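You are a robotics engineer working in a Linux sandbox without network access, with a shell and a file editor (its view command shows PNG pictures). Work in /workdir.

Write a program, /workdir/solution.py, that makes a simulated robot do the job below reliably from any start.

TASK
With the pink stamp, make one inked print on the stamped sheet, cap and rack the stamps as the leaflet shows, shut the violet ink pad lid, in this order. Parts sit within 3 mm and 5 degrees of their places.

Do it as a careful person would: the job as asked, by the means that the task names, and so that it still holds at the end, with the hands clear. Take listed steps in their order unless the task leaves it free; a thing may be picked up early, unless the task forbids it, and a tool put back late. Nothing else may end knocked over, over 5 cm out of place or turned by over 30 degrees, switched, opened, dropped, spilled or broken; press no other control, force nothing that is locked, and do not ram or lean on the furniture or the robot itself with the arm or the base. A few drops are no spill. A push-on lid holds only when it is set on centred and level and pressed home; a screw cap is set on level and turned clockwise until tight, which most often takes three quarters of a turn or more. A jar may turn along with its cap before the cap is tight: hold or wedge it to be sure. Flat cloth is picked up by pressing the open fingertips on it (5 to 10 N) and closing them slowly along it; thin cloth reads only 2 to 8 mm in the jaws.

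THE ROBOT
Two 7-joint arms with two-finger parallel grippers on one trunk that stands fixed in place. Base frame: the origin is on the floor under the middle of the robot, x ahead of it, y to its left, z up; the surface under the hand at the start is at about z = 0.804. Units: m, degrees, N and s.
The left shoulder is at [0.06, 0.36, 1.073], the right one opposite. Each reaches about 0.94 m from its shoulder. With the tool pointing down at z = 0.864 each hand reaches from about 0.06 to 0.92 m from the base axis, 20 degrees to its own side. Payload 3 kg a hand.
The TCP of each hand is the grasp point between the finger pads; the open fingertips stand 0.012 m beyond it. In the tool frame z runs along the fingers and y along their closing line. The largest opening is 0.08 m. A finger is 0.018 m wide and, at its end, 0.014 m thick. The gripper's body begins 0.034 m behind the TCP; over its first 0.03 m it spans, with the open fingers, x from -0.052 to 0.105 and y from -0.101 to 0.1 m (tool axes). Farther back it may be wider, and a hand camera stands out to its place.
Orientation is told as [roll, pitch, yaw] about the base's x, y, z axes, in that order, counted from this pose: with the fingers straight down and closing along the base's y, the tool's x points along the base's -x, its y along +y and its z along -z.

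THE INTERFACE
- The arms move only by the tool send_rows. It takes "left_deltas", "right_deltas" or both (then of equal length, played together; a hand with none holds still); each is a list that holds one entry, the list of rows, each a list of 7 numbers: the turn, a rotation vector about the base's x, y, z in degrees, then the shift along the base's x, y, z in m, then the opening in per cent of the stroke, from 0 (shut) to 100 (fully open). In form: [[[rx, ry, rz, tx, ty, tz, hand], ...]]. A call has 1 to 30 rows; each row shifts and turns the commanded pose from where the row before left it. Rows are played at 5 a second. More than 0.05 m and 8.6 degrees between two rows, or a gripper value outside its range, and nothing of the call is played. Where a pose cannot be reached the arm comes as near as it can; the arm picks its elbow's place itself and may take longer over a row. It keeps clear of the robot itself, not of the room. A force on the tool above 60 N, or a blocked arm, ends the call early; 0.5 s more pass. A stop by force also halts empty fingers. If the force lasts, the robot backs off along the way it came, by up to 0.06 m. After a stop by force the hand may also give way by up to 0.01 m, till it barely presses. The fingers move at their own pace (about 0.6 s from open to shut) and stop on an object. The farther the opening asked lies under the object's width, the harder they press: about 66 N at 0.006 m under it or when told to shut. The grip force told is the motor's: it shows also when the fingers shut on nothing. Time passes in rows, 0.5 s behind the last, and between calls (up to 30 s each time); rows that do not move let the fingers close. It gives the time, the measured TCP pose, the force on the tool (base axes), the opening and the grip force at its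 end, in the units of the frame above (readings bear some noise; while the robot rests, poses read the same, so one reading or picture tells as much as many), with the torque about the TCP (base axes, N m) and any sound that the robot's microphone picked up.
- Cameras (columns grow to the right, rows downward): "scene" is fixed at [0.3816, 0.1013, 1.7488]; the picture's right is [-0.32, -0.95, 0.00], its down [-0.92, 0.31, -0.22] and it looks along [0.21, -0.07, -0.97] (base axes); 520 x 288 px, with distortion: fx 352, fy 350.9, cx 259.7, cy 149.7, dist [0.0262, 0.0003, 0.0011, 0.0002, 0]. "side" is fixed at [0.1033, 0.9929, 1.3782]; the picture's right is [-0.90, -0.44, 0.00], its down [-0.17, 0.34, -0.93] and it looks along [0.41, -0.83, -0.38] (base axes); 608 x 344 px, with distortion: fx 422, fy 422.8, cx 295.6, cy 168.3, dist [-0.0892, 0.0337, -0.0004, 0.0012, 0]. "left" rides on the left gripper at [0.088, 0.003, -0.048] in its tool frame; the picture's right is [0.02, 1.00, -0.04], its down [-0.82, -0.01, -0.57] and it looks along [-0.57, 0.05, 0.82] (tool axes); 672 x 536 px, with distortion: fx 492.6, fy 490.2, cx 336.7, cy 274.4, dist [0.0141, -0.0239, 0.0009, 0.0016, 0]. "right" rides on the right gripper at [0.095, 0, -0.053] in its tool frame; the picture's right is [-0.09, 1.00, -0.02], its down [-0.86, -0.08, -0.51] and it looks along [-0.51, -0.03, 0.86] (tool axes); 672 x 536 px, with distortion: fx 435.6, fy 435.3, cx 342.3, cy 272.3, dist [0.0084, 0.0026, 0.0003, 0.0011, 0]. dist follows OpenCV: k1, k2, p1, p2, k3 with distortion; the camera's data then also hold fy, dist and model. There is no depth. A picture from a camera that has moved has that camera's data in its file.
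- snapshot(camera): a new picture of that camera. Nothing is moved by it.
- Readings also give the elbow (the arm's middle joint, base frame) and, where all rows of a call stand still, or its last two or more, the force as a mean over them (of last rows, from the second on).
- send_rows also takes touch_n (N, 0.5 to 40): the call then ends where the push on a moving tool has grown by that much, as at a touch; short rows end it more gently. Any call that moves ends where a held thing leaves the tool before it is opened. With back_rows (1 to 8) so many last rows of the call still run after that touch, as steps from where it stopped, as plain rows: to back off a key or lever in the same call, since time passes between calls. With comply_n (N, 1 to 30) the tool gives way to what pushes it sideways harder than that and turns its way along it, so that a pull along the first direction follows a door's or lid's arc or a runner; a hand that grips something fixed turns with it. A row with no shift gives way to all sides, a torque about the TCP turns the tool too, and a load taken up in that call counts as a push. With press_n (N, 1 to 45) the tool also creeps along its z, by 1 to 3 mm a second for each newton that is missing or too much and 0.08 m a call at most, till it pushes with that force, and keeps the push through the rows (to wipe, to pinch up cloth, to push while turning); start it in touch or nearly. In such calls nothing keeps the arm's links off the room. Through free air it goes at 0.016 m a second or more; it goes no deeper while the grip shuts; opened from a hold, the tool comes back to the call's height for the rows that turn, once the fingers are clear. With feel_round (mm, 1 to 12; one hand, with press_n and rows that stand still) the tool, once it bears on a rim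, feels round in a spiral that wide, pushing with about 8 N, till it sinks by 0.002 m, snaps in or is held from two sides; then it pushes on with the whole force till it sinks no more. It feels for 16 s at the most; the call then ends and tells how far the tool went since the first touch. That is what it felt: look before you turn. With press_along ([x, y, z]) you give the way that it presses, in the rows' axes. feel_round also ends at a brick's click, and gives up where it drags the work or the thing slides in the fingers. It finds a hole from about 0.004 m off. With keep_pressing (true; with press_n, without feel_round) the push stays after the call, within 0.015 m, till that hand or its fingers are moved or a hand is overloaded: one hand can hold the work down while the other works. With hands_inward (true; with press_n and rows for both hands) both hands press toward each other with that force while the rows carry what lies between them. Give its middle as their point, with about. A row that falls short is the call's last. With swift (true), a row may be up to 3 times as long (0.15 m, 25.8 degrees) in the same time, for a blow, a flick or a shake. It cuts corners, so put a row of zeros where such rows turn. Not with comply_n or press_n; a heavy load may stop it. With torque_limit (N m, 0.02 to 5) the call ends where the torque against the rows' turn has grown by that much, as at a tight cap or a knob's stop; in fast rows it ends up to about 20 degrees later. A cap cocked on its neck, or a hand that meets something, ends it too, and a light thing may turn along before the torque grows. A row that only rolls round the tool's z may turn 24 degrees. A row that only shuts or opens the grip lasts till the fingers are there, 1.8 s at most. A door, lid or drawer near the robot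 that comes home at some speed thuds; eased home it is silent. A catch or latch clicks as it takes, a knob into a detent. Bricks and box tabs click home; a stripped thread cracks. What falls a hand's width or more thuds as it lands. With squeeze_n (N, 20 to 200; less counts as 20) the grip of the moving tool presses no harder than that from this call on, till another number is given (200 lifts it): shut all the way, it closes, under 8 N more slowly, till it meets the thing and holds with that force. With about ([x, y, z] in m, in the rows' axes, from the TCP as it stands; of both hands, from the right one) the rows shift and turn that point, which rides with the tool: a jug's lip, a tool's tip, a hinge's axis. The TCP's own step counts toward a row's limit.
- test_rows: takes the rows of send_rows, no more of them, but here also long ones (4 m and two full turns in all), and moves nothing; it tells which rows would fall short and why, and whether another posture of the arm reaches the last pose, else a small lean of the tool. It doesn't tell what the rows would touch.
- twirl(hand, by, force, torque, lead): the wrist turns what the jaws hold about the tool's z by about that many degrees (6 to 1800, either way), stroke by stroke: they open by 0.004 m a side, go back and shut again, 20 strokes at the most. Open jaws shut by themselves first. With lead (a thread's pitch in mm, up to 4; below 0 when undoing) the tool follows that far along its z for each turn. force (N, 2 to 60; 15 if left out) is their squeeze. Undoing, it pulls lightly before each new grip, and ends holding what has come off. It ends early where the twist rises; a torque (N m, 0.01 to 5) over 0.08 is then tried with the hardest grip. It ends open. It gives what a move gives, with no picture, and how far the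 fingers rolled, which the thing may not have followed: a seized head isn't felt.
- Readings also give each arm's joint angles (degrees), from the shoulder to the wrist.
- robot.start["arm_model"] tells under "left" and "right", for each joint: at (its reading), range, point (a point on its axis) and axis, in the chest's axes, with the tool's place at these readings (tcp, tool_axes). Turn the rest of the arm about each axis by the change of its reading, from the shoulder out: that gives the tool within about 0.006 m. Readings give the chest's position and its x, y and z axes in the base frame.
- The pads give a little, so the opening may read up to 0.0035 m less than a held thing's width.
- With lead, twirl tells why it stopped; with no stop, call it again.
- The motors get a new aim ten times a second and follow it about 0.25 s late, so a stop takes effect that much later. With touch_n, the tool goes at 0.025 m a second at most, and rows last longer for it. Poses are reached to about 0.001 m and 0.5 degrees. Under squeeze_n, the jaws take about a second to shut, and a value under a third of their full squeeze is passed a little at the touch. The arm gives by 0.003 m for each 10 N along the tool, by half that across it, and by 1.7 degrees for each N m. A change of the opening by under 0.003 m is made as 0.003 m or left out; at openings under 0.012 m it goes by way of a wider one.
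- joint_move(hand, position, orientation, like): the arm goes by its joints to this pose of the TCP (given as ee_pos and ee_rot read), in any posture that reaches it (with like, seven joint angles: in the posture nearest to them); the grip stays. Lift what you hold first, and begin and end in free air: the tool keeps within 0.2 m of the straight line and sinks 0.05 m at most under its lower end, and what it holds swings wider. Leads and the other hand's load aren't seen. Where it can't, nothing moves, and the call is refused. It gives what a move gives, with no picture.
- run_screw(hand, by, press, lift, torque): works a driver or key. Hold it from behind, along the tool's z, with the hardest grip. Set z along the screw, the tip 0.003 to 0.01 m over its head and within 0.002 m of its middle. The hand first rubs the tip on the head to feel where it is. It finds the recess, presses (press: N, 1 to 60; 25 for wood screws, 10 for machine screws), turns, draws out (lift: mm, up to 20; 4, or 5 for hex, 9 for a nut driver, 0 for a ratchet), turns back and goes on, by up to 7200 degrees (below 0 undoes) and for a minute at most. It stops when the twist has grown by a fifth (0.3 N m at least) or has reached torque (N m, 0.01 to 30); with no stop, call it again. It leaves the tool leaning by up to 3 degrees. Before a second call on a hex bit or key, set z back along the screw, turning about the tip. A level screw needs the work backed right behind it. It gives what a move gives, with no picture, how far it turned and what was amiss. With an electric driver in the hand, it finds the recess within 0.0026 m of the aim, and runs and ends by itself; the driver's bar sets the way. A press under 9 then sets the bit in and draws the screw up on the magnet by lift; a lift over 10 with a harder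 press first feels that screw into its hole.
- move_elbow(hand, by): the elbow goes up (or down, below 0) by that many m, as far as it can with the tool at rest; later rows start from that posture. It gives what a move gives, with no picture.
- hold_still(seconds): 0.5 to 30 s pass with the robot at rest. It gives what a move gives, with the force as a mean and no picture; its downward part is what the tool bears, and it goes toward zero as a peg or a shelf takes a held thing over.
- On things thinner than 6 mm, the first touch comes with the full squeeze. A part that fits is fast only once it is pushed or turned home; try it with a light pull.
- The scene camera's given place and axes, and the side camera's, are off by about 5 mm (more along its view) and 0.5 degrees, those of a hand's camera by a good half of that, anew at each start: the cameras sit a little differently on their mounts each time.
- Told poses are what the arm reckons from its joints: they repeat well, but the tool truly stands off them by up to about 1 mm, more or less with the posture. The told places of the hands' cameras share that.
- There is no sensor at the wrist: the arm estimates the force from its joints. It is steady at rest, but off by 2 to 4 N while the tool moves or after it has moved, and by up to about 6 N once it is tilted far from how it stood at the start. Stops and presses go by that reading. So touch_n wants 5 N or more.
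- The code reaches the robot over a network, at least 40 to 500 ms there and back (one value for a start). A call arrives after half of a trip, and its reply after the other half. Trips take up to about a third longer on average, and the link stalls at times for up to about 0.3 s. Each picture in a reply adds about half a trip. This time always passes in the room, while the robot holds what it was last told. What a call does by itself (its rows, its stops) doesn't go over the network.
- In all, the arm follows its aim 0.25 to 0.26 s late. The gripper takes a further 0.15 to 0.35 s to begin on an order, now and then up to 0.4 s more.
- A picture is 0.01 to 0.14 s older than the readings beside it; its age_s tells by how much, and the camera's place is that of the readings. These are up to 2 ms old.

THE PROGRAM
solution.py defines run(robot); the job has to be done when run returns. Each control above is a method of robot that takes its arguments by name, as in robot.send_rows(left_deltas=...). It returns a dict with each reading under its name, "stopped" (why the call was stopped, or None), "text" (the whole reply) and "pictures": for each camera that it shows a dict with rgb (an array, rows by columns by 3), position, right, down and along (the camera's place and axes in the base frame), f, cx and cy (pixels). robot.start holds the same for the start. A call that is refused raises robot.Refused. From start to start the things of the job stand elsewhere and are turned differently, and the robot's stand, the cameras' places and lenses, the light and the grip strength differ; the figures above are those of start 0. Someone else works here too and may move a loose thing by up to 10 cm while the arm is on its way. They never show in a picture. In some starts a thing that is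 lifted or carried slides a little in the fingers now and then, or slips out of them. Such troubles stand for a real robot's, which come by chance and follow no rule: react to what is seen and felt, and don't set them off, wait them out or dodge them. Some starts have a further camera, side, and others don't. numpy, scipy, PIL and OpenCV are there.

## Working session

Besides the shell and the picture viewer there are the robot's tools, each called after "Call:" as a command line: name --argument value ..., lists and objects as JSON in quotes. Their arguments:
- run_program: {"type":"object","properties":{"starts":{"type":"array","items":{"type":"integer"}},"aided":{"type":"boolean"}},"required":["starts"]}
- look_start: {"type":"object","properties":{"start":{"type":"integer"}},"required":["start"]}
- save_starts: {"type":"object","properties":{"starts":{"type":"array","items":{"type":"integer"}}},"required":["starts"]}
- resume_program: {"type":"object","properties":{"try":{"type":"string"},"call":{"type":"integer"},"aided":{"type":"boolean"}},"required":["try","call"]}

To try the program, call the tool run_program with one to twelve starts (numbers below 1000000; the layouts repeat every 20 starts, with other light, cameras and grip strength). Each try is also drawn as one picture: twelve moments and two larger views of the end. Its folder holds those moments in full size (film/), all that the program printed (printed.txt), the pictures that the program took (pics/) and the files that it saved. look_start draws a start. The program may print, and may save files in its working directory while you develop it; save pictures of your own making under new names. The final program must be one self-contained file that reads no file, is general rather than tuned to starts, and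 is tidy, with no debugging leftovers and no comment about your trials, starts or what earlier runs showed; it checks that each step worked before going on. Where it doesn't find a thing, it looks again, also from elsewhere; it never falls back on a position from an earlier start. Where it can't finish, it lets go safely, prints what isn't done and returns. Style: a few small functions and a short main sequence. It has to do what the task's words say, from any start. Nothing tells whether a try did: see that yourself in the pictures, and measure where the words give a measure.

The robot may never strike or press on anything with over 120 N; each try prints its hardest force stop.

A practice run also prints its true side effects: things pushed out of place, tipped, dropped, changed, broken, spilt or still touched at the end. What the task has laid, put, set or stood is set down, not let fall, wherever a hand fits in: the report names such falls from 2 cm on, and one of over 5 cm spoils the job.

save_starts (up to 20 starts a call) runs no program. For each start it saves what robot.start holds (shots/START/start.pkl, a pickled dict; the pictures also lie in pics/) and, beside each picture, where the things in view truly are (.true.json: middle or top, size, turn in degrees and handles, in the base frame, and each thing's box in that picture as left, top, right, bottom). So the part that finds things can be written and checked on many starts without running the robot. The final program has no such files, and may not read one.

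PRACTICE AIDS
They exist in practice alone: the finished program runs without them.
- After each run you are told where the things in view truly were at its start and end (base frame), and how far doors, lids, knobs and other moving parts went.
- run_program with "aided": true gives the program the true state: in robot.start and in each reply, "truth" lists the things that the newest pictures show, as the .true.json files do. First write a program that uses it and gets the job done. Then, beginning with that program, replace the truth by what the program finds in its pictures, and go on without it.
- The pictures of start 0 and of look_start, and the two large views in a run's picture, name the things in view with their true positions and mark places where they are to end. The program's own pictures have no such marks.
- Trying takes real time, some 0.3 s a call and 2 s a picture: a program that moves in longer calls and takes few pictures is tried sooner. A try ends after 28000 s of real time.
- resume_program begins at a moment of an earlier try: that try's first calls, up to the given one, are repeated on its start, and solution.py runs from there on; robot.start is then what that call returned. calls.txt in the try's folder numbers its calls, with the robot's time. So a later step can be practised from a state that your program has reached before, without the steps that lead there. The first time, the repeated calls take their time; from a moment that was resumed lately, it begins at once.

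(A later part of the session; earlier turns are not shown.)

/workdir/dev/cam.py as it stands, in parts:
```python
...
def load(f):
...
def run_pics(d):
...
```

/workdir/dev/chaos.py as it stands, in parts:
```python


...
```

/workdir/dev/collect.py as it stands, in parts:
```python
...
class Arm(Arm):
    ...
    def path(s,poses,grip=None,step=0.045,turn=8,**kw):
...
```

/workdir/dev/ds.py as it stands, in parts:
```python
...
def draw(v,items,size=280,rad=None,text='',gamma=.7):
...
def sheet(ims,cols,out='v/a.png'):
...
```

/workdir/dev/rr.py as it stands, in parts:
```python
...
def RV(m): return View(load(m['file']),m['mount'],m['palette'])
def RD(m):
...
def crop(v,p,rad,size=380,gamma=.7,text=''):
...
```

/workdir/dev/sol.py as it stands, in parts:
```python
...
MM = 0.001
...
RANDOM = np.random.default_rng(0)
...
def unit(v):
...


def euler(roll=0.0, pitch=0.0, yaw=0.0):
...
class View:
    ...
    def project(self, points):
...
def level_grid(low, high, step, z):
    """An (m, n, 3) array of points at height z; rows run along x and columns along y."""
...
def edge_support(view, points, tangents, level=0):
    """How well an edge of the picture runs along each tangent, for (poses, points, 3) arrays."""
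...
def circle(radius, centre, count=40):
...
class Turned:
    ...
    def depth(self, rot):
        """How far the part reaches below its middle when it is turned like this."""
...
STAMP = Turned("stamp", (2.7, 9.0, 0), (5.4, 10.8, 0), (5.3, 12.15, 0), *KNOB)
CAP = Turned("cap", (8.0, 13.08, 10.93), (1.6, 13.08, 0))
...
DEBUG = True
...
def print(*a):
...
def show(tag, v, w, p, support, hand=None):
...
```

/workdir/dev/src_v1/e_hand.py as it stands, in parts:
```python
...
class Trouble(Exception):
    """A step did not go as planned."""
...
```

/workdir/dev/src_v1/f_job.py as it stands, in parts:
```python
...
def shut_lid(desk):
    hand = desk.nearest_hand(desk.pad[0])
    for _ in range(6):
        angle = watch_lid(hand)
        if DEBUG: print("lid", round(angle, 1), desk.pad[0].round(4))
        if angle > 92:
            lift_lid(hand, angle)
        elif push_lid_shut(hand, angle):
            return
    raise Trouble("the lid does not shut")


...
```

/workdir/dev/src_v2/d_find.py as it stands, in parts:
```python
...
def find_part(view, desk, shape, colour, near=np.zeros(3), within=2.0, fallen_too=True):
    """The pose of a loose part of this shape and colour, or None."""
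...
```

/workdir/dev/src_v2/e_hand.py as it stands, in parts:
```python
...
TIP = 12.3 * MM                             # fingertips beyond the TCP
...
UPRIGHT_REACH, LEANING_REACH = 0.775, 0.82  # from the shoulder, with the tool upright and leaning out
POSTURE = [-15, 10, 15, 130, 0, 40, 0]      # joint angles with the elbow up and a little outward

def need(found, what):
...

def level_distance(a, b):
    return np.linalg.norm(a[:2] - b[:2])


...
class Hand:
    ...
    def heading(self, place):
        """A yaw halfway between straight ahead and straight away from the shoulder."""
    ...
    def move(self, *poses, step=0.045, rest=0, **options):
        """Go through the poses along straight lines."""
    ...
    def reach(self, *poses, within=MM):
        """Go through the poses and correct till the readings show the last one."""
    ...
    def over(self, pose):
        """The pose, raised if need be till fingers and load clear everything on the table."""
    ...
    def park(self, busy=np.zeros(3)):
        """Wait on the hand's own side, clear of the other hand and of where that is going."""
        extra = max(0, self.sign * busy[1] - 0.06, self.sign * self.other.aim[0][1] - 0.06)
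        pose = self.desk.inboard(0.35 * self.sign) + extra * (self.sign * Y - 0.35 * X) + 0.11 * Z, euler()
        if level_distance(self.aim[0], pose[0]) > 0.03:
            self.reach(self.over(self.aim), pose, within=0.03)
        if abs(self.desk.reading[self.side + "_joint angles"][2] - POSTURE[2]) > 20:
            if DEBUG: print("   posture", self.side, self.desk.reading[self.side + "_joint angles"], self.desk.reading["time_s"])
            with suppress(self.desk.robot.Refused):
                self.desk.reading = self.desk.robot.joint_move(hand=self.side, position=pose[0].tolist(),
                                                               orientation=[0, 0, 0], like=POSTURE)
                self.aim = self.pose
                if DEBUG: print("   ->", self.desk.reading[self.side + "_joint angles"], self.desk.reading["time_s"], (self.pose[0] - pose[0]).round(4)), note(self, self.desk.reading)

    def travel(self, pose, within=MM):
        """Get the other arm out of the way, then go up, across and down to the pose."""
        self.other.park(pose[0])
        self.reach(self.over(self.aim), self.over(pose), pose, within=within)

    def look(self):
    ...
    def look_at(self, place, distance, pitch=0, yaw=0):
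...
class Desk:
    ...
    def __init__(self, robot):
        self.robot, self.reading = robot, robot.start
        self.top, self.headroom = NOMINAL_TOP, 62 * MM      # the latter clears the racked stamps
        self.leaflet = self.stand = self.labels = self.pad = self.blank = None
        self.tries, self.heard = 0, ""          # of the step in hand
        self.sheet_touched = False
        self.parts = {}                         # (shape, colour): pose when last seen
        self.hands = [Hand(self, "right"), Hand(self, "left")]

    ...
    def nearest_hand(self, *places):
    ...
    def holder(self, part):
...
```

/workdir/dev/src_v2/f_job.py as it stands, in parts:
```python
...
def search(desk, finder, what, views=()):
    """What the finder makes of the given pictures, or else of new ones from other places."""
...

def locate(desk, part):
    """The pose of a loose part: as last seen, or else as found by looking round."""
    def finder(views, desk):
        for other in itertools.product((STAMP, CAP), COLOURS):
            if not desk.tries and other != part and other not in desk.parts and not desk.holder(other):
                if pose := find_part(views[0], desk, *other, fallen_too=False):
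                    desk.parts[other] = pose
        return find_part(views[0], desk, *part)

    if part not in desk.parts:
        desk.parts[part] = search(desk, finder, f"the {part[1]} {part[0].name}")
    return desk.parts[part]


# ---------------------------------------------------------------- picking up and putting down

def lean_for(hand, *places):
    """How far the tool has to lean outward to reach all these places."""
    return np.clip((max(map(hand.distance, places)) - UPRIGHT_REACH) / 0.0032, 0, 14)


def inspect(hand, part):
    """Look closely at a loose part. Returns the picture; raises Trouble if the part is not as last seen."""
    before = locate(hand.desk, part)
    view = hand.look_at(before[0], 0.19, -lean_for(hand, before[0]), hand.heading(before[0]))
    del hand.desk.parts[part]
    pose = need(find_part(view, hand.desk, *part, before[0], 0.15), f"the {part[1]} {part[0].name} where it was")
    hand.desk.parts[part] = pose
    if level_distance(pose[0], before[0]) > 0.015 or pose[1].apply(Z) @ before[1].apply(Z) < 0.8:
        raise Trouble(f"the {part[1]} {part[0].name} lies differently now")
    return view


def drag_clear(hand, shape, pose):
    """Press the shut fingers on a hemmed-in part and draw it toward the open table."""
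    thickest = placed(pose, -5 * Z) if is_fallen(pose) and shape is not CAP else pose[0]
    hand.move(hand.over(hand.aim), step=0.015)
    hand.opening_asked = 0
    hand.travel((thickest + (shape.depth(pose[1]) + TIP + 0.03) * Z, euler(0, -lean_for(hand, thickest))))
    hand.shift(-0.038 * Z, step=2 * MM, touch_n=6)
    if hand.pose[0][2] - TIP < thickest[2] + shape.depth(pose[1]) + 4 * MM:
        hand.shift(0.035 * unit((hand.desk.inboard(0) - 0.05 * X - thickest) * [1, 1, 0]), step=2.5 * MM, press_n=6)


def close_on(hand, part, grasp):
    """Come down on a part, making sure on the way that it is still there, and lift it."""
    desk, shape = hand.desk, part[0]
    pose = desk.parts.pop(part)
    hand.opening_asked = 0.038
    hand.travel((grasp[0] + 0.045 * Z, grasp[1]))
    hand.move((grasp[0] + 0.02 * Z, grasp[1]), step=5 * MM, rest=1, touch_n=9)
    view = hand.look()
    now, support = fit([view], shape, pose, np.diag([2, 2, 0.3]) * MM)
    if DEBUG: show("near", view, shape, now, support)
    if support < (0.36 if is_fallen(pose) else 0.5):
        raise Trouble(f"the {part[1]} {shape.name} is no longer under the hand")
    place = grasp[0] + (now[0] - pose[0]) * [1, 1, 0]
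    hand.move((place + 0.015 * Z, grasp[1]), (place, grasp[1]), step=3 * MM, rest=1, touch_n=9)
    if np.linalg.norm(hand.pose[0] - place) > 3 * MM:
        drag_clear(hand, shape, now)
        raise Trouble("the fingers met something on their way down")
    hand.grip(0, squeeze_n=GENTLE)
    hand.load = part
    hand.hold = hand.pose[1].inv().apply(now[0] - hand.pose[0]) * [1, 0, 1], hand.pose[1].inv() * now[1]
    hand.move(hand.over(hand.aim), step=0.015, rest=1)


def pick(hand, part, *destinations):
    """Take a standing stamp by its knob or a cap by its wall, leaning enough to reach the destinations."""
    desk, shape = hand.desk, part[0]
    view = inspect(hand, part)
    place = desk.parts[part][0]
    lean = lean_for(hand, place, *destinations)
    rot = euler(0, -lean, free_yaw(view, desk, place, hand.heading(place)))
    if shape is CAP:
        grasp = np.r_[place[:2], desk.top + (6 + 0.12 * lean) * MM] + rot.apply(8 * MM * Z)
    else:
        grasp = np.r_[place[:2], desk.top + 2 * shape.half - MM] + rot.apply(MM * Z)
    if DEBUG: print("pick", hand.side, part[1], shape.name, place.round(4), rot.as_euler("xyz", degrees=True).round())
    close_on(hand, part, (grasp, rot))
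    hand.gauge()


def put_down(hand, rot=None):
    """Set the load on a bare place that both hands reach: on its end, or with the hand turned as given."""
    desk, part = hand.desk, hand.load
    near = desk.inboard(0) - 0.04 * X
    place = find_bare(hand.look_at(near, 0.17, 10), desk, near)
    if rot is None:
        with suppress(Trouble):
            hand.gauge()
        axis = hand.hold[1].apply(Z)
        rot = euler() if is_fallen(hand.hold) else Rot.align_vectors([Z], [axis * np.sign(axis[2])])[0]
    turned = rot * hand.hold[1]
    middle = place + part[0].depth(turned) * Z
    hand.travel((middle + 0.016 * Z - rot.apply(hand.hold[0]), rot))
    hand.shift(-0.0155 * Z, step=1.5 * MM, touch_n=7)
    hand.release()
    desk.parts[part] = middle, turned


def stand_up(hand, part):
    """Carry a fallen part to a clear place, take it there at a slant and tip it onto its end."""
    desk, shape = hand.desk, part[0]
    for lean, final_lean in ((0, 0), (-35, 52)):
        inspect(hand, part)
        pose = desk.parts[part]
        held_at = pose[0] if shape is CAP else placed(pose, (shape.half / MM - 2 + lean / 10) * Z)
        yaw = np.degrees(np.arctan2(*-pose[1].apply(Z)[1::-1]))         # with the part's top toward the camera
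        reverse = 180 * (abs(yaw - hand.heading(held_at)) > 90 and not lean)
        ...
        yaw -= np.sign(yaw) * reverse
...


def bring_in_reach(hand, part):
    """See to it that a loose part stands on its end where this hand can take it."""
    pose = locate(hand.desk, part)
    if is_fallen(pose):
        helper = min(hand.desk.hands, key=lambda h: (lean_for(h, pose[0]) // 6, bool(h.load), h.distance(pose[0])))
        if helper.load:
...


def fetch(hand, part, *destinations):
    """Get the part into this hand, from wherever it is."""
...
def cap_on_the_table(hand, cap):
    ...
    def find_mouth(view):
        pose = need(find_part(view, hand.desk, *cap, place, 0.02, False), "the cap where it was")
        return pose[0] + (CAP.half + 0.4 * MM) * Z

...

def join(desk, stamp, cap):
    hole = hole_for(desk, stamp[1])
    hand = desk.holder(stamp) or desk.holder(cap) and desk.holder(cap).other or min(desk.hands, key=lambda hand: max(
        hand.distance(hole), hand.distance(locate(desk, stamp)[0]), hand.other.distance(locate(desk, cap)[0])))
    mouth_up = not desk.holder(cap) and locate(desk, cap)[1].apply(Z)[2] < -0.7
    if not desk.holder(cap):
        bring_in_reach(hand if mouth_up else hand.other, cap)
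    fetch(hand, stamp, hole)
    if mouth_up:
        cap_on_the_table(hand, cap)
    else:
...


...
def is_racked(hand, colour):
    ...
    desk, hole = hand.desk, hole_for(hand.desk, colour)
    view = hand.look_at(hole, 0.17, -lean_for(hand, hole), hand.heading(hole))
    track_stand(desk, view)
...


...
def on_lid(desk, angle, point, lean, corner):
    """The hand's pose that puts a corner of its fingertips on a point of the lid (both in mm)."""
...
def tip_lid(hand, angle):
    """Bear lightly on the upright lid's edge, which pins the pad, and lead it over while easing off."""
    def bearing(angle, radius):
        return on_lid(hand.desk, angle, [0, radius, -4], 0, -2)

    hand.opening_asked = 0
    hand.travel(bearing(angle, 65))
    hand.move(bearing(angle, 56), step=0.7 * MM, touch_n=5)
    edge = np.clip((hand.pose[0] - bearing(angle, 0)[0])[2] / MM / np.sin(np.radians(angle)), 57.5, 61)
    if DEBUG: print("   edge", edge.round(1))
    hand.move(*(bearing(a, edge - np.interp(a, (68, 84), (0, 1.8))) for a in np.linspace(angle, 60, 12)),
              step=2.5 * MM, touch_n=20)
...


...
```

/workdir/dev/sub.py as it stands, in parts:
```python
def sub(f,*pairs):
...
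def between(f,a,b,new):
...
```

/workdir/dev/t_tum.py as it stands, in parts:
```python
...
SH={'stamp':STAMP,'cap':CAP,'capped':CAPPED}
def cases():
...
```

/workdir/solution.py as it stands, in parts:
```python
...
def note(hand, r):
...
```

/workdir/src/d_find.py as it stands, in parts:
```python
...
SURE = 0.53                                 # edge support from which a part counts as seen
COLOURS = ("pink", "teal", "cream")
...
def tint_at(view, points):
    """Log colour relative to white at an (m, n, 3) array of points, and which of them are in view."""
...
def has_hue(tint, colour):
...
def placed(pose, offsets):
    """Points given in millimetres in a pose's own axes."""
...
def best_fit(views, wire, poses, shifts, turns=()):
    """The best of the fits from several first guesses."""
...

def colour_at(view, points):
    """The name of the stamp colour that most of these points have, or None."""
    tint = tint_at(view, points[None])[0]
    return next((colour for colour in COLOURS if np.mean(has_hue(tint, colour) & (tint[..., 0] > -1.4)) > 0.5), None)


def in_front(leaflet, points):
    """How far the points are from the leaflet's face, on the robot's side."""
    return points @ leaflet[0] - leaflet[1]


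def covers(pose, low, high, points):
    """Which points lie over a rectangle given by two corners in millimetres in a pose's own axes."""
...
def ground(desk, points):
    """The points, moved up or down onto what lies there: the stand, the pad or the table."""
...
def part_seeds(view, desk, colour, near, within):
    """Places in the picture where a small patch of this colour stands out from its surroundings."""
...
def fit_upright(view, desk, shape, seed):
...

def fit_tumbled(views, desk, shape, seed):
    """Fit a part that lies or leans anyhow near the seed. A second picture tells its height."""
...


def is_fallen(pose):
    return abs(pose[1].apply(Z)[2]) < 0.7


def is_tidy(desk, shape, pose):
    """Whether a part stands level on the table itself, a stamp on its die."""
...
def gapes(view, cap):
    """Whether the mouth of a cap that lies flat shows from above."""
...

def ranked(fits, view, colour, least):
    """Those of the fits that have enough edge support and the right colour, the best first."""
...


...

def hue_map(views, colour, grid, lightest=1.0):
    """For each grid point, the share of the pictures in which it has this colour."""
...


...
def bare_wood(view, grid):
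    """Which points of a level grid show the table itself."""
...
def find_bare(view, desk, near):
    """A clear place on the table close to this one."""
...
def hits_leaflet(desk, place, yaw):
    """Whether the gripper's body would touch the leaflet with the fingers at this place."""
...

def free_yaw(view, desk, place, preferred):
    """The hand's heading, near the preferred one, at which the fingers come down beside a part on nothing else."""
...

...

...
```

View /workdir/v/b.png

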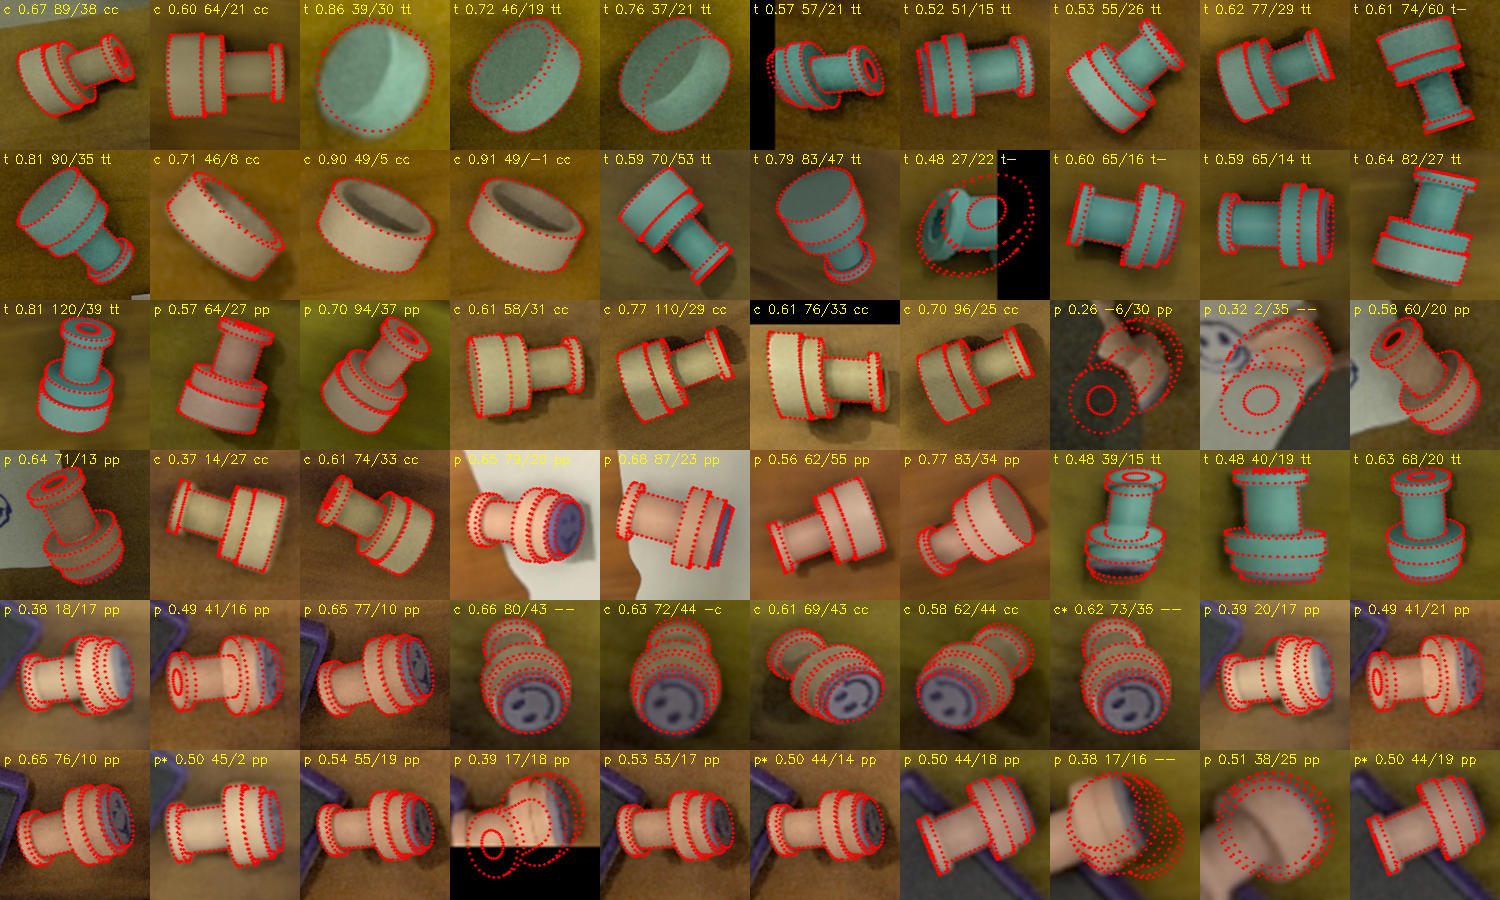

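View /workdir/v/a.png

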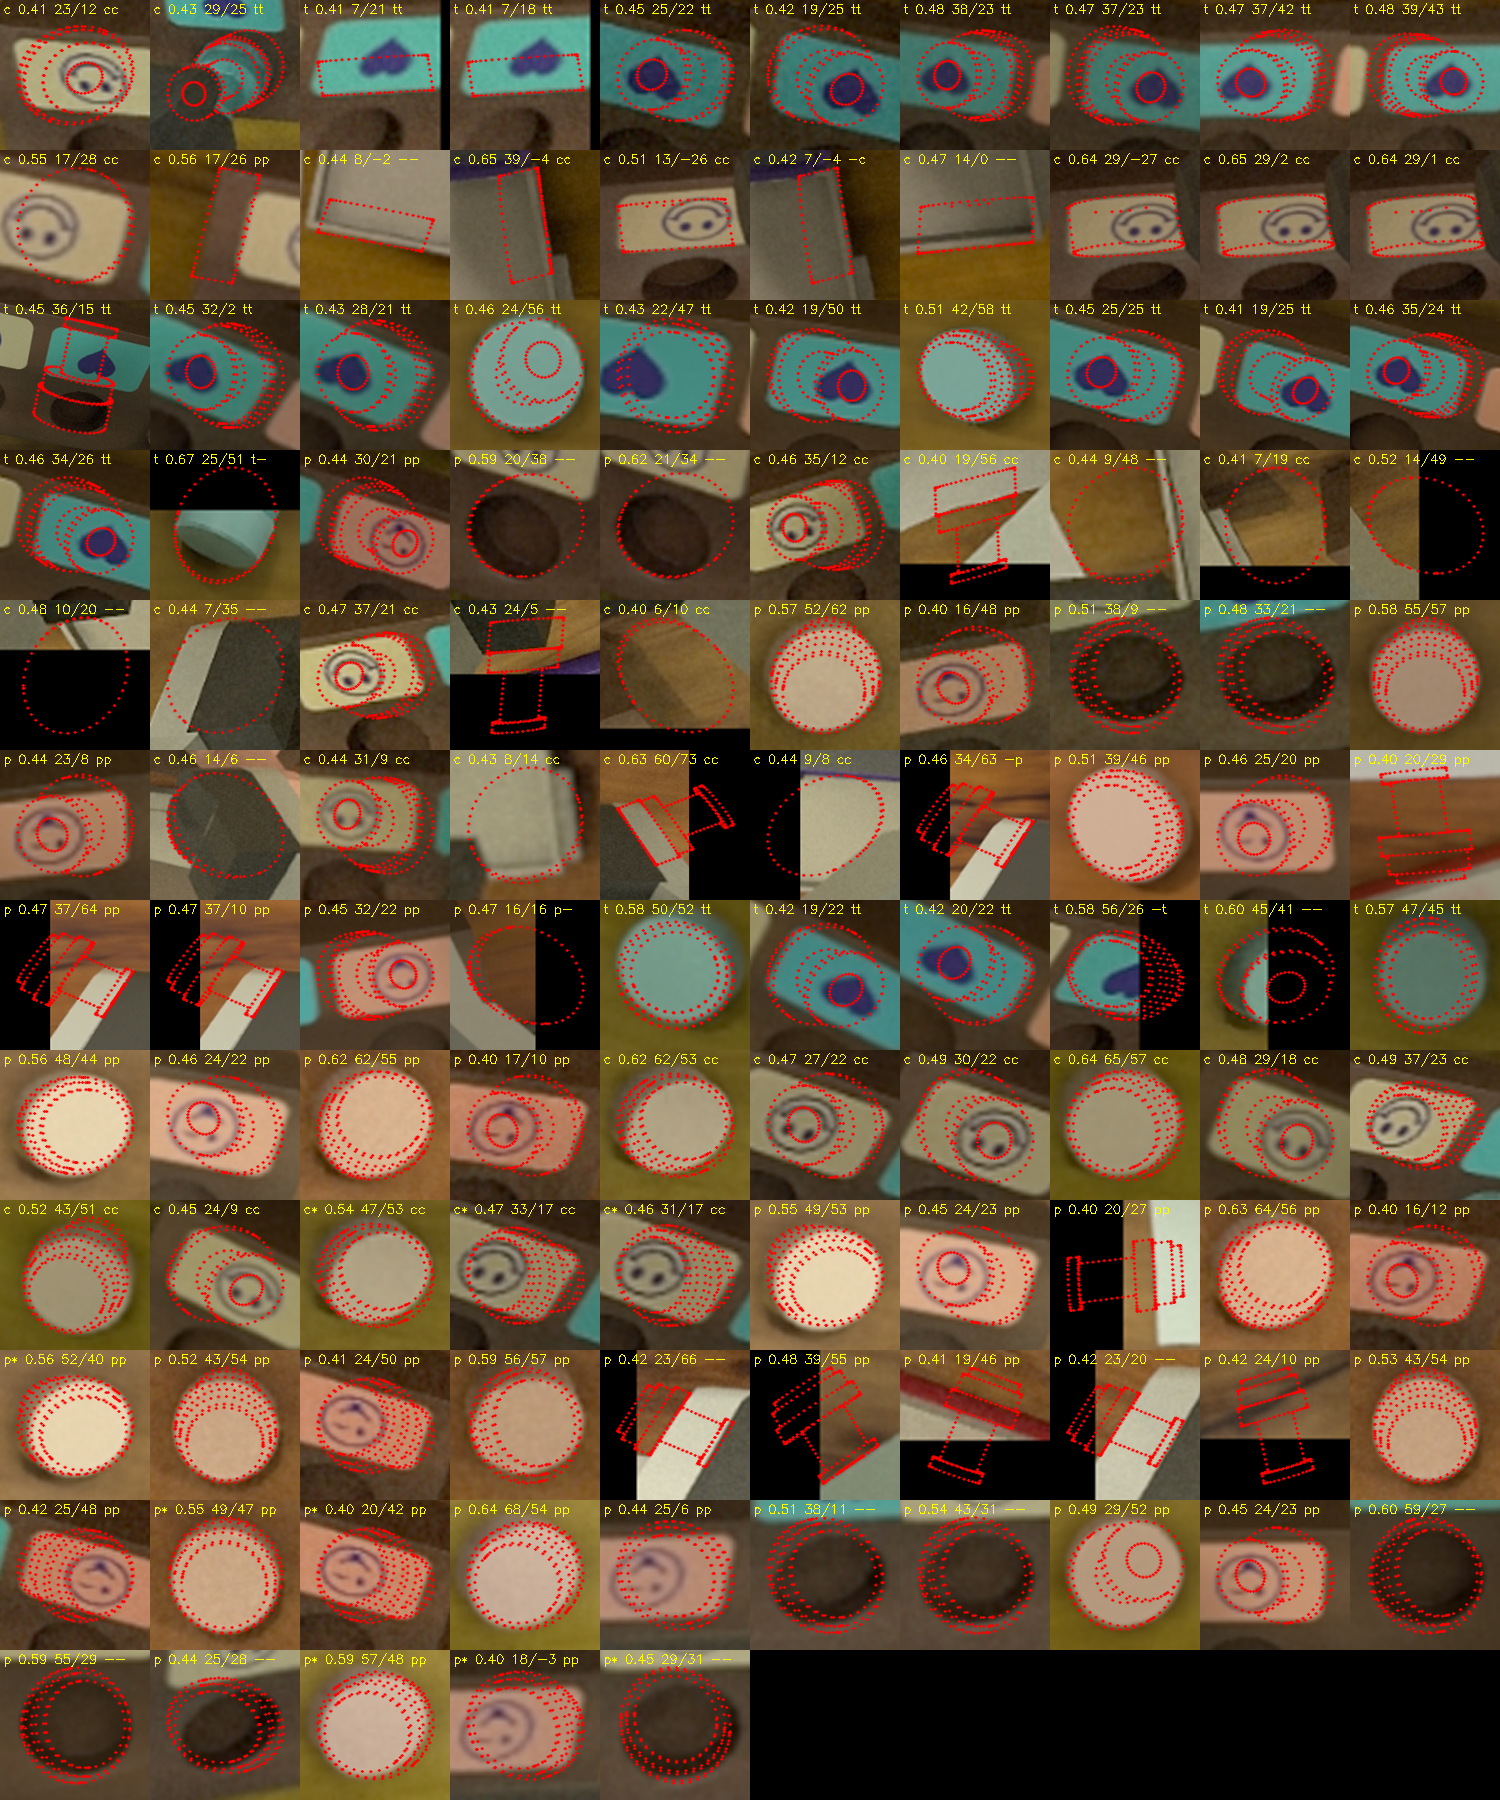

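```bash
cd /workdir && cat > /tmp/e1.py <<'E'
import sys;sys.path[:0]=['dev']
from sub import *
between('d_find.py','def colour_at','def in_front','''def colour_at(view, points):
    """The name of the stamp colour that prevails at these points, or None."""
    tint = tint_at(view, points[None])[0]
    shares = [np.mean(has_hue(tint, colour) & (tint[..., 0] > -1.4)) for colour in COLOURS]
    return COLOURS[np.argmax(shares)] if max(shares) > 0.4 else None


''')
between('d_find.py','def fit_tumbled','def is_fallen','''def shows_plainly(view, shape, pose):
    """Whether a part lies well inside the picture, and a stamp is not seen end-on, like any round patch."""
    pixel, slant = view.project(pose[0]), abs(pose[1].apply(Z) @ unit(pose[0] - view.pos))
    return min(*pixel, *(view.rgb.shape[1::-1] - pixel)) > 25 and (shape is CAP or slant < 0.88)


def fit_tumbled(views, desk, shape, seed):
    """Fit a part that lies or leans anyhow near the seed. A second picture tells its height."""
    rots = [euler(), euler(180)] + [euler(0, tilt, yaw) for tilt in (25, 55, 80, 98, 120) for yaw in range(0, 360, 20)]
    around = level_grid(np.full(2, -0.012), np.full(2, 0.013), 2 * MM, 0).reshape(-1, 3)
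    view, sight, guesses = views[0], seed - views[0].pos, []
    for rot in rots:
        middle = seed + sight * (ground(desk, seed)[2] + shape.depth(rot) - seed[2]) / sight[2]
        points, tangents = (rot.apply(column[::2]) for column in shape(view, (middle, rot)))
        support = edge_support(view, middle + around[:, None] + points, tangents, 1).mean(1)
        pose = middle + around[support.argmax()], rot
        guesses.append((pose, support.max() * len(points) ** 0.3 * shows_plainly(view, shape, pose)))
    guesses = [pose for pose, _ in sorted(guesses, key=lambda guess: -guess[1])[:5]]
    shifts = [1.5 * MM * X, 1.5 * MM * Y, (8 if len(views) > 1 else 1) * MM * unit(sight)]
    pose, support = best_fit(views, shape, guesses, shifts, 6 * np.eye(3))
    return pose, support * shows_plainly(view, shape, pose)


''')
between('d_find.py','def ranked','def hue_map','''def ranked(fits, view, shape, colour, least):
    """Those of the fits that have enough edge support and the right colour, the best first."""
    if DEBUG: print("   seed", colour, shape.name, sorted(round(float(f[1]), 2) for f in fits)[::-1])
    core = np.concatenate([circle(4.5, share * shape.levels[-1] * Z, 12)[0] for share in (-0.2, 0.2, 0.6)])
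    return [(pose, support) for pose, support in sorted(fits, key=lambda found: -found[1])
            if support > least and colour_at(view, placed(pose, core)) == colour]


def find_standing(view, desk, shape, colour, near=np.zeros(3), within=2.0):
    """The pose of a part of this shape and colour that stands on the table, or None."""
    fits = [fit_upright(view, desk, shape, seed) for seed in part_seeds(view, desk, colour, near, within)]
    for pose, support in ranked(fits, view, shape, colour, SURE):
        if shape is CAP and fit_upright(view, desk, STAMP, pose[0])[1] > max(SURE, support - 0.28):
            continue                            # a stamp's foot looks much like a cap
        if is_tidy(desk, shape, pose):
            return (pose[0], euler(180)) if shape is CAP and gapes(view, pose) else pose
    return None


def find_tumbled(views, desk, shape, colour, near=np.zeros(3), within=2.0):
    """Poses in which a part of this shape and colour may lie, the likeliest first."""
    fits = [fit_tumbled(views, desk, shape, seed) for seed in part_seeds(views[0], desk, colour, near, within)]
    if DEBUG and fits: [show("tumbled", view, shape, *max(fits, key=lambda f: f[1])) for view in views]
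    return [pose for pose, _ in ranked(fits, views[0], shape, colour, 0.62 if shape is CAP else 0.44)
            if shape is not CAP or fit_tumbled(views, desk, STAMP, pose[0])[1] < 0.44]


''')
between('d_find.py','def free_yaw',None,'''def finger_marks(place, yaw):
    """The points of a level plane on which the open fingers come down, as an (m, n, 3) array."""
    marks = level_grid((-12, 17), (13, 38), 2, 0)
    return placed((place, euler(yaw=yaw)), np.r_[marks, -marks])


def crowding(view, desk, place, yaw):
    """From 0, where a hand that takes something here meets nothing else, up to 2."""
    marks = finger_marks(np.r_[place[:2], desk.top + 0.012], yaw)
    return np.mean(~bare_wood(view, marks) & tint_at(view, marks)[1]) + hits_leaflet(desk, place, yaw)
''')
between('f_job.py','def locate','# ---------------------------------------------------------------- picking','''def lean_for(hand, *places):
    """How far the tool has to lean outward to reach all these places."""
    return np.clip((max(map(hand.distance, places)) - UPRIGHT_REACH) / 0.0032, 0, 14)


def close_view(hand, place, distance=0.19, turn=0):
    return hand.look_at(place, distance, -lean_for(hand, place), hand.heading(place) + turn)


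def examine(hand, part, place):
    """Look for a tumbled part from two sides. Returns its pose, or None, and one of the pictures."""
    views = [close_view(hand, place, 0.22, turn) for turn in RANDOM.uniform(-15, 15) + np.array([25, -25])]
    for pair in (views, views[::-1]):
        if poses := find_tumbled(pair, hand.desk, *part, place, 0.06):
            return poses[0], pair[0]
    return None, views[0]


def locate(desk, part):
    """The pose of a loose part: as last seen, or else as found by looking round."""
    def finder(views, desk):
        for other in itertools.product((STAMP, CAP), COLOURS):
            if not desk.tries and other != part and other not in desk.parts and not desk.holder(other):
                if pose := find_standing(views[0], desk, *other):
                    desk.parts[other] = pose
        pose = find_standing(views[0], desk, *part)
        for place, _ in find_tumbled(views, desk, *part)[:2] if desk.tries and not pose else []:
            pose = pose or examine(desk.nearest_hand(place), part, place)[0]
        return pose

    if part not in desk.parts:
        desk.parts[part] = search(desk, finder, named(part))
    return desk.parts[part]


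''')
between('f_job.py','''# ---------------------------------------------------------------- picking''','def drag_clear','''# ---------------------------------------------------------------- picking up and putting down

def inspect(hand, part):
    """Look closely at a standing part. Returns the picture; raises Trouble if the part is not as last seen."""
    before = locate(hand.desk, part)
    view = close_view(hand, before[0])
    del hand.desk.parts[part]
    pose = need(find_standing(view, hand.desk, *part, before[0], 0.15), f"{named(part)} where it was")
    hand.desk.parts[part] = pose
    if level_distance(pose[0], before[0]) > 0.015 or pose[1].apply(Z) @ before[1].apply(Z) < 0:
        raise Trouble(f"{named(part)} lies differently now")
    return view


''')
sub('f_job.py',('''f"the {part[1]} {shape.name} is no longer under the hand"''','''f"{named(part)} is no longer under the hand"'''),
('''def close_on(hand, part, grasp):''','''def close_on(hand, part, grasp, opening=0.038):'''),
('''    hand.opening_asked = 0.038
''','''    hand.opening_asked = opening
'''),
('''(0.36 if is_fallen(pose) else 0.5)''','''(0.5 if is_tidy(desk, shape, pose) else 0.36)'''),
('''    rot = euler(0, -lean, free_yaw(view, desk, place, hand.heading(place)))
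''','''    turn = min(range(-60, 61, 15), key=lambda t: crowding(view, desk, place, hand.heading(place) + t) + abs(t) / 700)
    rot = euler(0, -lean, hand.heading(place) + turn)
'''),
('''need(find_part(view, hand.desk, *cap, place, 0.02, False), "the cap where it was")''','''need(find_standing(view, hand.desk, *cap, place, 0.02), f"{named(cap)} where it was")'''),
('''hand.look_at(hole, 0.17, -lean_for(hand, hole), hand.heading(hole))''','''close_view(hand, hole, 0.17)'''),
('''    if is_fallen(pose):
        helper''','''    if not is_tidy(hand.desk, part[0], pose):
        helper'''),
('''    mouth_up = not desk.holder(cap) and locate(desk, cap)[1].apply(Z)[2] < -0.7
    if not desk.holder(cap):
        bring_in_reach(hand if mouth_up else hand.other, cap)
    fetch(hand, stamp, hole)
    if mouth_up:
''','''    if not desk.holder(cap):
        bring_in_reach(hand if mouth_up() else hand.other, cap)
    fetch(hand, stamp, hole)
    if mouth_up():
'''),
('''def join(desk, stamp, cap):
''','''def join(desk, stamp, cap):
    """Press the stamp into its cap, with the hands that reach the parts and the stamp's hole best."""
    def mouth_up():
        return not desk.holder(cap) and locate(desk, cap)[1].apply(Z)[2] < -0.7

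'''))
between('f_job.py','def stand_up','def bring_in_reach','''def bearing(pose):
    """The hand's yaw at which the top of a fallen part points toward the hand's camera."""
    return np.degrees(np.arctan2(*-pose[1].apply(Z)[1::-1]))


def grasp_at(desk, point, lean, yaw):
    """The hand's pose round a point of a tumbled part, with the fingertips clear of the ground."""
    place = point + euler(0, lean, yaw).apply(5 * MM * Z)
    place[2] = max(place[2], ground(desk, finger_marks(point, yaw))[..., 2].max() + TIP + (1.5 - lean / 15) * MM)
    return place, euler(0, lean, yaw)


def carry_clear(hand, part, view):
    """Take a tumbled part from above, across its knob, body or ends, and lay it on a bare place."""
    desk, shape = hand.desk, part[0]
    pose, options = desk.parts[part], []
    for liking, share, turn in ((0.3, 0.8, 0), (0.15, -0.5, 0), (0, 0, 90)):
        point = placed(pose, share * shape.levels[-1] * Z)
        yaw = hand.heading(point) + wrapped(bearing(pose) + turn - hand.heading(point), 180)
        grasp = grasp_at(desk, point, 0, yaw)
        cost = crowding(view, desk, point, yaw) + (grasp[0] - point)[2] / 0.01 - liking
        options.append((cost + RANDOM.uniform(0, 0.05 * desk.tries), grasp, yaw, 0.046 if turn else 0.038))
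    _, grasp, yaw, opening = min(options, key=lambda option: option[0])
    if DEBUG: print("carry_clear", hand.side, named(part), pose[0].round(4), pose[1].apply(Z).round(2), [round(float(o[0]), 2) for o in options], round(yaw))
    if lean_for(hand, grasp[0]) > 6 or hits_leaflet(desk, grasp[0], yaw):
        drag_clear(hand, shape, pose)
        return
    close_on(hand, part, grasp, opening)
    outward = wrapped(hand.sign * (yaw - bearing(pose)) + TIPPING_YAW)
    put_down(hand, euler(yaw=hand.sign * np.clip(outward, -120, TIPPING_YAW)) if is_fallen(pose) else None)


def tip_up(hand, part, yaw):
    """Take a part at a slant and set it down turned by a quarter, with its near side up."""
    shape, pose = part[0], hand.desk.parts[part]
    point = placed(pose, 0 * Z if shape is CAP else (shape.levels[-1] - 5.5 if is_fallen(pose) else -6) * Z)
    if DEBUG: print("tip_up", hand.side, named(part), pose[0].round(4), pose[1].apply(Z).round(2), round(yaw))
    close_on(hand, part, grasp_at(hand.desk, point, -35, yaw))
    put_down(hand, euler(0, 52, hand.sign * 75))


def stand_up(hand, part):
    """Set a tumbled part on its end on the table."""
    desk = hand.desk
    for stage in range(6):
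        before = desk.parts.pop(part)[0]
        pose, view = examine(hand, part, before)
        desk.parts[part] = need(pose, f"{named(part)} where it was")
        if is_tidy(desk, part[0], pose):
            return
        yaw = bearing(pose) if is_fallen(pose) else hand.sign * TIPPING_YAW
        if level_distance(pose[0], desk.bare) < 0.02 and -45 < hand.sign * yaw - TIPPING_YAW < 20:
            tip_up(hand, part, yaw)
        else:
            carry_clear(hand, part, view)
    raise Trouble(f"{named(part)} does not stay on its end")


''')
sub('f_job.py',('for stage in range(6)','for _ in range(6)'),
('''    place = find_bare(hand.look_at(near, 0.17, 10), desk, near)
''','''    desk.bare = find_bare(hand.look_at(near, 0.17, 10), desk, near)
'''),('middle = place + part[0].depth(turned) * Z','middle = desk.bare + part[0].depth(turned) * Z'),
('''    def bearing(angle, radius):
        return on_lid(hand.desk, angle, [0, radius, -4], 0, -2)

    hand.opening_asked = 0
    hand.travel(bearing(angle, 65))
    hand.move(bearing(angle, 56), step=0.7 * MM, touch_n=5)
    edge = np.clip((hand.pose[0] - bearing(angle, 0)[0])''','''    def on_edge(angle, radius):
        return on_lid(hand.desk, angle, [0, radius, -4], 0, -2)

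    hand.opening_asked = 0
    hand.travel(on_edge(angle, 65))
    hand.move(on_edge(angle, 56), step=0.7 * MM, touch_n=5)
    edge = np.clip((hand.pose[0] - on_edge(angle, 0)[0])'''),('hand.move(*(bearing(a,','hand.move(*(on_edge(a,'))
sub('e_hand.py',('''def level_distance''','''def named(part):
    return f"the {part[1]} {part[0].name}"


def wrapped(angle, period=360):
    return (angle + period / 2) % period - period / 2


def level_distance'''),
('''POSTURE = [''','''TIPPING_YAW = 65                            # toward a hand's own side, where its wrist can swing widest
POSTURE = ['''),
('''        self.sheet_touched = False
''','''        self.sheet_touched = False
        self.bare = np.zeros(3)                 # where a part was last put down
'''))
E
python /tmp/e1.py && python dev/build.py && cat > dev/t_tum2.py <<'E'
from t_tum import *
def two(c):
    run,idx,col,sh,p=c;M=run_pics(run);V=[RV(M[i]) for i in idx];d=RD(M[idx[0]]);v=V[0];out=[]
    F=find_tumbled(V,d,SH[sh],col);q=v.project(p)
    for f in F:
        good=level_distance(f[0],p)<.014
        out.append((good,draw(v,[(SH[sh],f)],150,text='%s%s %s %s'%(col[0],'*'*(len(V)>1),run[-3:],idx))))
    if not any(o[0] for o in out) and 20<q[0]<650 and 20<q[1]<516: out.append((False,crop(v,p,40,150,text='MISS %s %s'%(run[-3:],idx))))
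    return out
if __name__=='__main__':
    R=sum(Pool(2).map(two,cases()),[])
    G=[r[1] for r in R if r[0]];B=[r[1] for r in R if not r[0]]
    print(len(G),len(B))
    sheet(B,10)
E
python dev/t_tum2.py; python - <<'E'
import pickle,glob,numpy as np
for r in sorted(glob.glob('/workdir/runs/02[78]*')):
    m=pickle.load(open(r+'/meta.pkl','rb'))[-1];print(r[-3:],m['leaflet'][0].round(2))
E
grep -h -A1 "   posture" runs/028*/log.txt | cut -c1-130 | head -30; grep -i -A8 leaflet shots/0/pics/000_scene.true.json | tr -d ' \n' | cut -c1-600
```

```text
53 14
119 [-0.83  0.26  0.5 ]
120 [-0.87 -0.03  0.5 ]
121 [-0.86  0.04  0.5 ]
122 [-0.82 -0.26  0.51]
123 [-0.87 -0.02  0.5 ]
124 [-0.85 -0.19  0.5 ]
125 [-0.84 -0.2   0.5 ]
126 [-0.84 -0.21  0.49]
127 [-0.87 -0.01  0.5 ]
128 [-0.84 -0.19  0.5 ]
139 [-0.82  0.26  0.5 ]
141 [-0.87  0.05  0.5 ]
   posture right [51.4, 19.8, -50.4, 128.4, 23.8, 41.0, -15.7] 272.4
   -> [-12.2, 12.9, 13.2, 129.2, -4.8, 38.2, 4.4] 275.2 [-0.0002  0.      0.    ]
--
   posture right [-52.9, 21.7, 53.7, 128.1, -26.2, 41.8, 19.1] 753.4
   -> [-12.4, 13.0, 13.4, 129.0, -4.8, 38.5, 4.5] 755.4 [-0.0001  0.     -0.0001]
--
   posture left [9.1, -13.0, -8.2, 161.0, -3.4, 31.9, 4.1] 5.0
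   -> [-32.1, -15.9, 37.1, 160.8, 17.3, 32.9, -10.6] 7.2 [0.0001 0.0003 0.0002]
--
   posture left [-32.0, -15.7, 36.8, 160.7, 17.6, 33.2, -11.0] 9.1
   -> [-32.0, -15.7, 36.8, 160.6, 17.6, 33.2, -11.0] 10.2 [0.0001 0.0002 0.    ]
--
   posture left [-31.9, -15.7, 36.8, 160.7, 17.6, 33.2, -11.0] 13.2
   -> [-31.9, -15.7, 36.8, 160.7, 17.6, 33.2, -11.0] 14.4 [0.     0.0003 0.0001]
--
   posture left [-31.9, -15.7, 36.8, 160.7, 17.6, 33.2, -11.0] 17.7
   -> [-31.9, -15.7, 36.8, 160.7, 17.6, 33.2, -11.0] 18.9 [0.     0.0002 0.0001]
--
   posture left [-31.9, -15.7, 36.8, 160.7, 17.6, 33.2, -11.0] 21.8
   -> [-31.9, -15.7, 36.8, 160.7, 17.6, 33.2, -11.0] 23.0 [0.     0.0002 0.0001]
--
   posture left [-31.9, -15.7, 36.7, 160.7, 17.6, 33.2, -11.0] 26.3
   -> [-31.9, -15.7, 36.7, 160.7, 17.6, 33.2, -11.0] 27.5 [0.     0.0002 0.0001]
--
   posture left [-55.5, 7.8, 55.8, 140.7, -11.1, 35.5, 9.0] 100.9
   -> [-7.3, 4.1, 8.5, 141.0, -1.6, 35.0, 2.3] 103.3 [ 0.0007  0.0002 -0.    ]
--
   posture left [-40.7, 5.5, 41.1, 141.2, -6.3, 34.6, 5.5] 452.4
   -> [-4.8, 4.0, 5.9, 141.1, -1.1, 35.0, 2.1] 454.4 [ 0.0001  0.0002 -0.0001]
--
{"time_s":0.0,"things":[{"name":"pinkstamp","centre":[0.615,0.032,0.82],"size":[0.024,0.024,0.032],"yaw":-66.0,"tilt":180,"foot_top_z":[0.804,0.836],"box":[255,136,263,146]},{"name":"stampedsheet","centre":[0.626,-0.27,0.805],"corners":[[0.732,-0.168,0.805],[0.533,-0.16,0.807],[0.519,-0.372,0.805],[0.724,-0.383,0.808]],"top_z":0.808,"own_corners":[[0.533,-0.16,0.807],[0.519,-0.372,0.805],[0.724,-0.383,0.808],[0.732,-0.168,0.805]],"lies_open":1.0,"box":[316,87,376,147]},{"name":"woodenstampstand","centre":[0.699,0.096,0.816],"size":[0.156,0.072,0.024],"yaw":-105.0,"tilt":0,"foot_top_z":[0.804,0
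```

View /workdir/v/a.png

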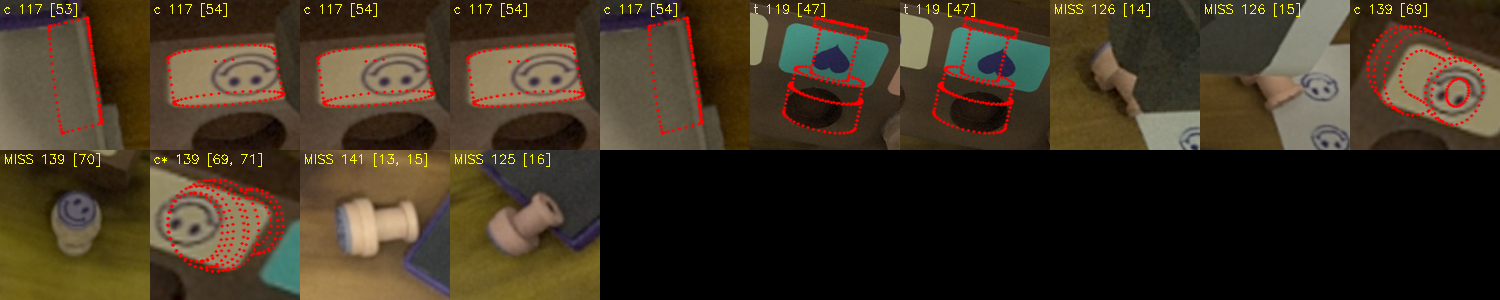

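```bash
cd /workdir && grep -c "   posture" runs/028*/log.txt; python - <<'E'
import json
d=json.load(open('/workdir/shots/0/pics/000_scene.true.json'))
for t in d['things']: print(t['name'],t.get('centre'),t.get('size'),t.get('foot_top_z'))
E
```

```text
runs/028_start125/log.txt:0
runs/028_start126/log.txt:2
runs/028_start127/log.txt:9
runs/028_start128/log.txt:10
runs/028_start139/log.txt:2
runs/028_start141/log.txt:0
pink stamp [0.615, 0.032, 0.82] [0.024, 0.024, 0.032] [0.804, 0.836]
stamped sheet [0.626, -0.27, 0.805] None None
wooden stamp stand [0.699, 0.096, 0.816] [0.156, 0.072, 0.024] [0.804, 0.828]
teal stamp [0.644, 0.137, 0.82] [0.024, 0.024, 0.032] [0.804, 0.836]
cream stamp [0.629, 0.085, 0.82] [0.024, 0.024, 0.032] [0.804, 0.836]
pink stamp cap [0.558, 0.133, 0.81] [0.026, 0.026, 0.01] [0.804, 0.815]
teal stamp cap [0.554, 0.045, 0.81] [0.026, 0.026, 0.01] [0.804, 0.815]
cream stamp cap [0.594, 0.2, 0.81] [0.026, 0.026, 0.01] [0.804, 0.815]
violet ink pad lid [0.639, -0.13, 0.814] None None
violet ink pad [0.588, -0.098, 0.809] [0.088, 0.057, 0.01] [0.804, 0.815]
blank white sheet [0.625, 0.403, 0.805] None None
stamp stand leaflet [0.871, 0.048, 0.931] [0.401, 0.184, 0.253] [0.804, 1.057]
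red ink pad lid [0.763, 0.39, 0.816] None None
red ink pad [0.763, 0.389, 0.809] [0.088, 0.057, 0.01] [0.804, 0.815]
```

```bash
cd /workdir && cat > /tmp/e2.py <<'E'
import sys;sys.path[:0]=['dev']
from sub import *
sub('d_find.py',('''    return pose, support * shows_plainly(view, shape, pose)
''','''    on_labels = covers(desk.stand, (-70, -32), (70, 5), pose[0])     # their pictures give edges of their own
    return pose, (support - 0.1 * on_labels) * shows_plainly(view, shape, pose)
'''),
('''    return [pose for pose, _ in ranked(fits, views[0], shape, colour, 0.62 if shape is CAP else 0.44)
            if shape is not CAP or fit_tumbled(views, desk, STAMP, pose[0])[1] < 0.44]
''','''    poses = []
    for pose, _ in ranked(fits, views[0], shape, colour, 0.62 if shape is CAP else 0.44):
        is_new = all(level_distance(pose[0], place) > 0.01 for place, _ in poses)
        if is_new and (shape is not CAP or fit_tumbled(views, desk, STAMP, pose[0])[1] < 0.44):
            poses.append(pose)
    return poses
'''))
between('e_hand.py','        if level_distance(self.aim[0], pose[0]) > 0.03:','    def travel','''        if level_distance(self.aim[0], pose[0]) > 0.03:
            self.reach(self.over(self.aim), pose, within=0.03)
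            self.untwist()

    def untwist(self):
        """Bring back an elbow that has wandered sideways, without moving the tool."""
        if abs(self.desk.reading[self.side + "_joint angles"][2] - POSTURE[2]) > 20:
            if DEBUG: print("   posture", self.side, self.desk.reading[self.side + "_joint angles"], self.desk.reading["time_s"])
            with suppress(self.desk.robot.Refused):
                self.desk.reading = self.desk.robot.joint_move(hand=self.side, position=self.aim[0].tolist(),
                                                               orientation=[0, 0, 0], like=POSTURE)
                self.aim = self.pose
                if DEBUG: print("   ->", self.desk.reading[self.side + "_joint angles"], self.desk.reading["time_s"]), note(self, self.desk.reading)

''')
E
python /tmp/e2.py && python dev/build.py && python dev/build.py solution.py && (echo "CHAOS = 0.16"; cat dev/chaos.py) >> solution.py && python -c "import solution" && grep -n "find_part\|free_yaw" solution.py; cat dev/resume.py
```

```text
"""usage: resume.py RUN LOOK codefile -> solution.py that restores the desk as at that look; prints the call number"""
import sys,os,glob,pickle;sys.path[:0]=['/workdir/dev']
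from cam import run_pics
M=run_pics(glob.glob('/workdir/runs/'+sys.argv[1])[0]);i=int(sys.argv[2]);m=M[i]
st={k:m[k] for k in ('top','leaflet','stand','pad','labels')}
hs={x['side']:(x['mount'],x['palette']) for x in M}
os.system('python /workdir/dev/build.py')
code=''.join('    '+l for l in open(sys.argv[3]))
open('/workdir/solution.py','w').write(open('/workdir/dev/sol.py').read()+f'''

def run(robot):
    robot.start = dict(robot.start, **robot.hold_still(seconds=0.5))
    robot.start["pictures"] = {{s: robot.snapshot(camera=s)["pictures"][s] for s in ("left", "right")}}
    robot.start.setdefault("arm_model", {{s: {{"point": [[0.06, y, 1.073]]}} for s, y in (("left", .36), ("right", -.36))}})
    desk = Desk(robot)
    st, hs = pickle.loads({pickle.dumps((st,hs))!r})
    desk.__dict__.update(st)
    for h in desk.hands:
        h.mount, h.palette = hs[h.side]
        h.opening_asked = min(0.08, h.opening)
    right, left = desk.hands
{code}
''')
print('call',[l for l in open(os.path.dirname(m['file'])+'/../calls.txt') if 'snapshot' in l][i])
```

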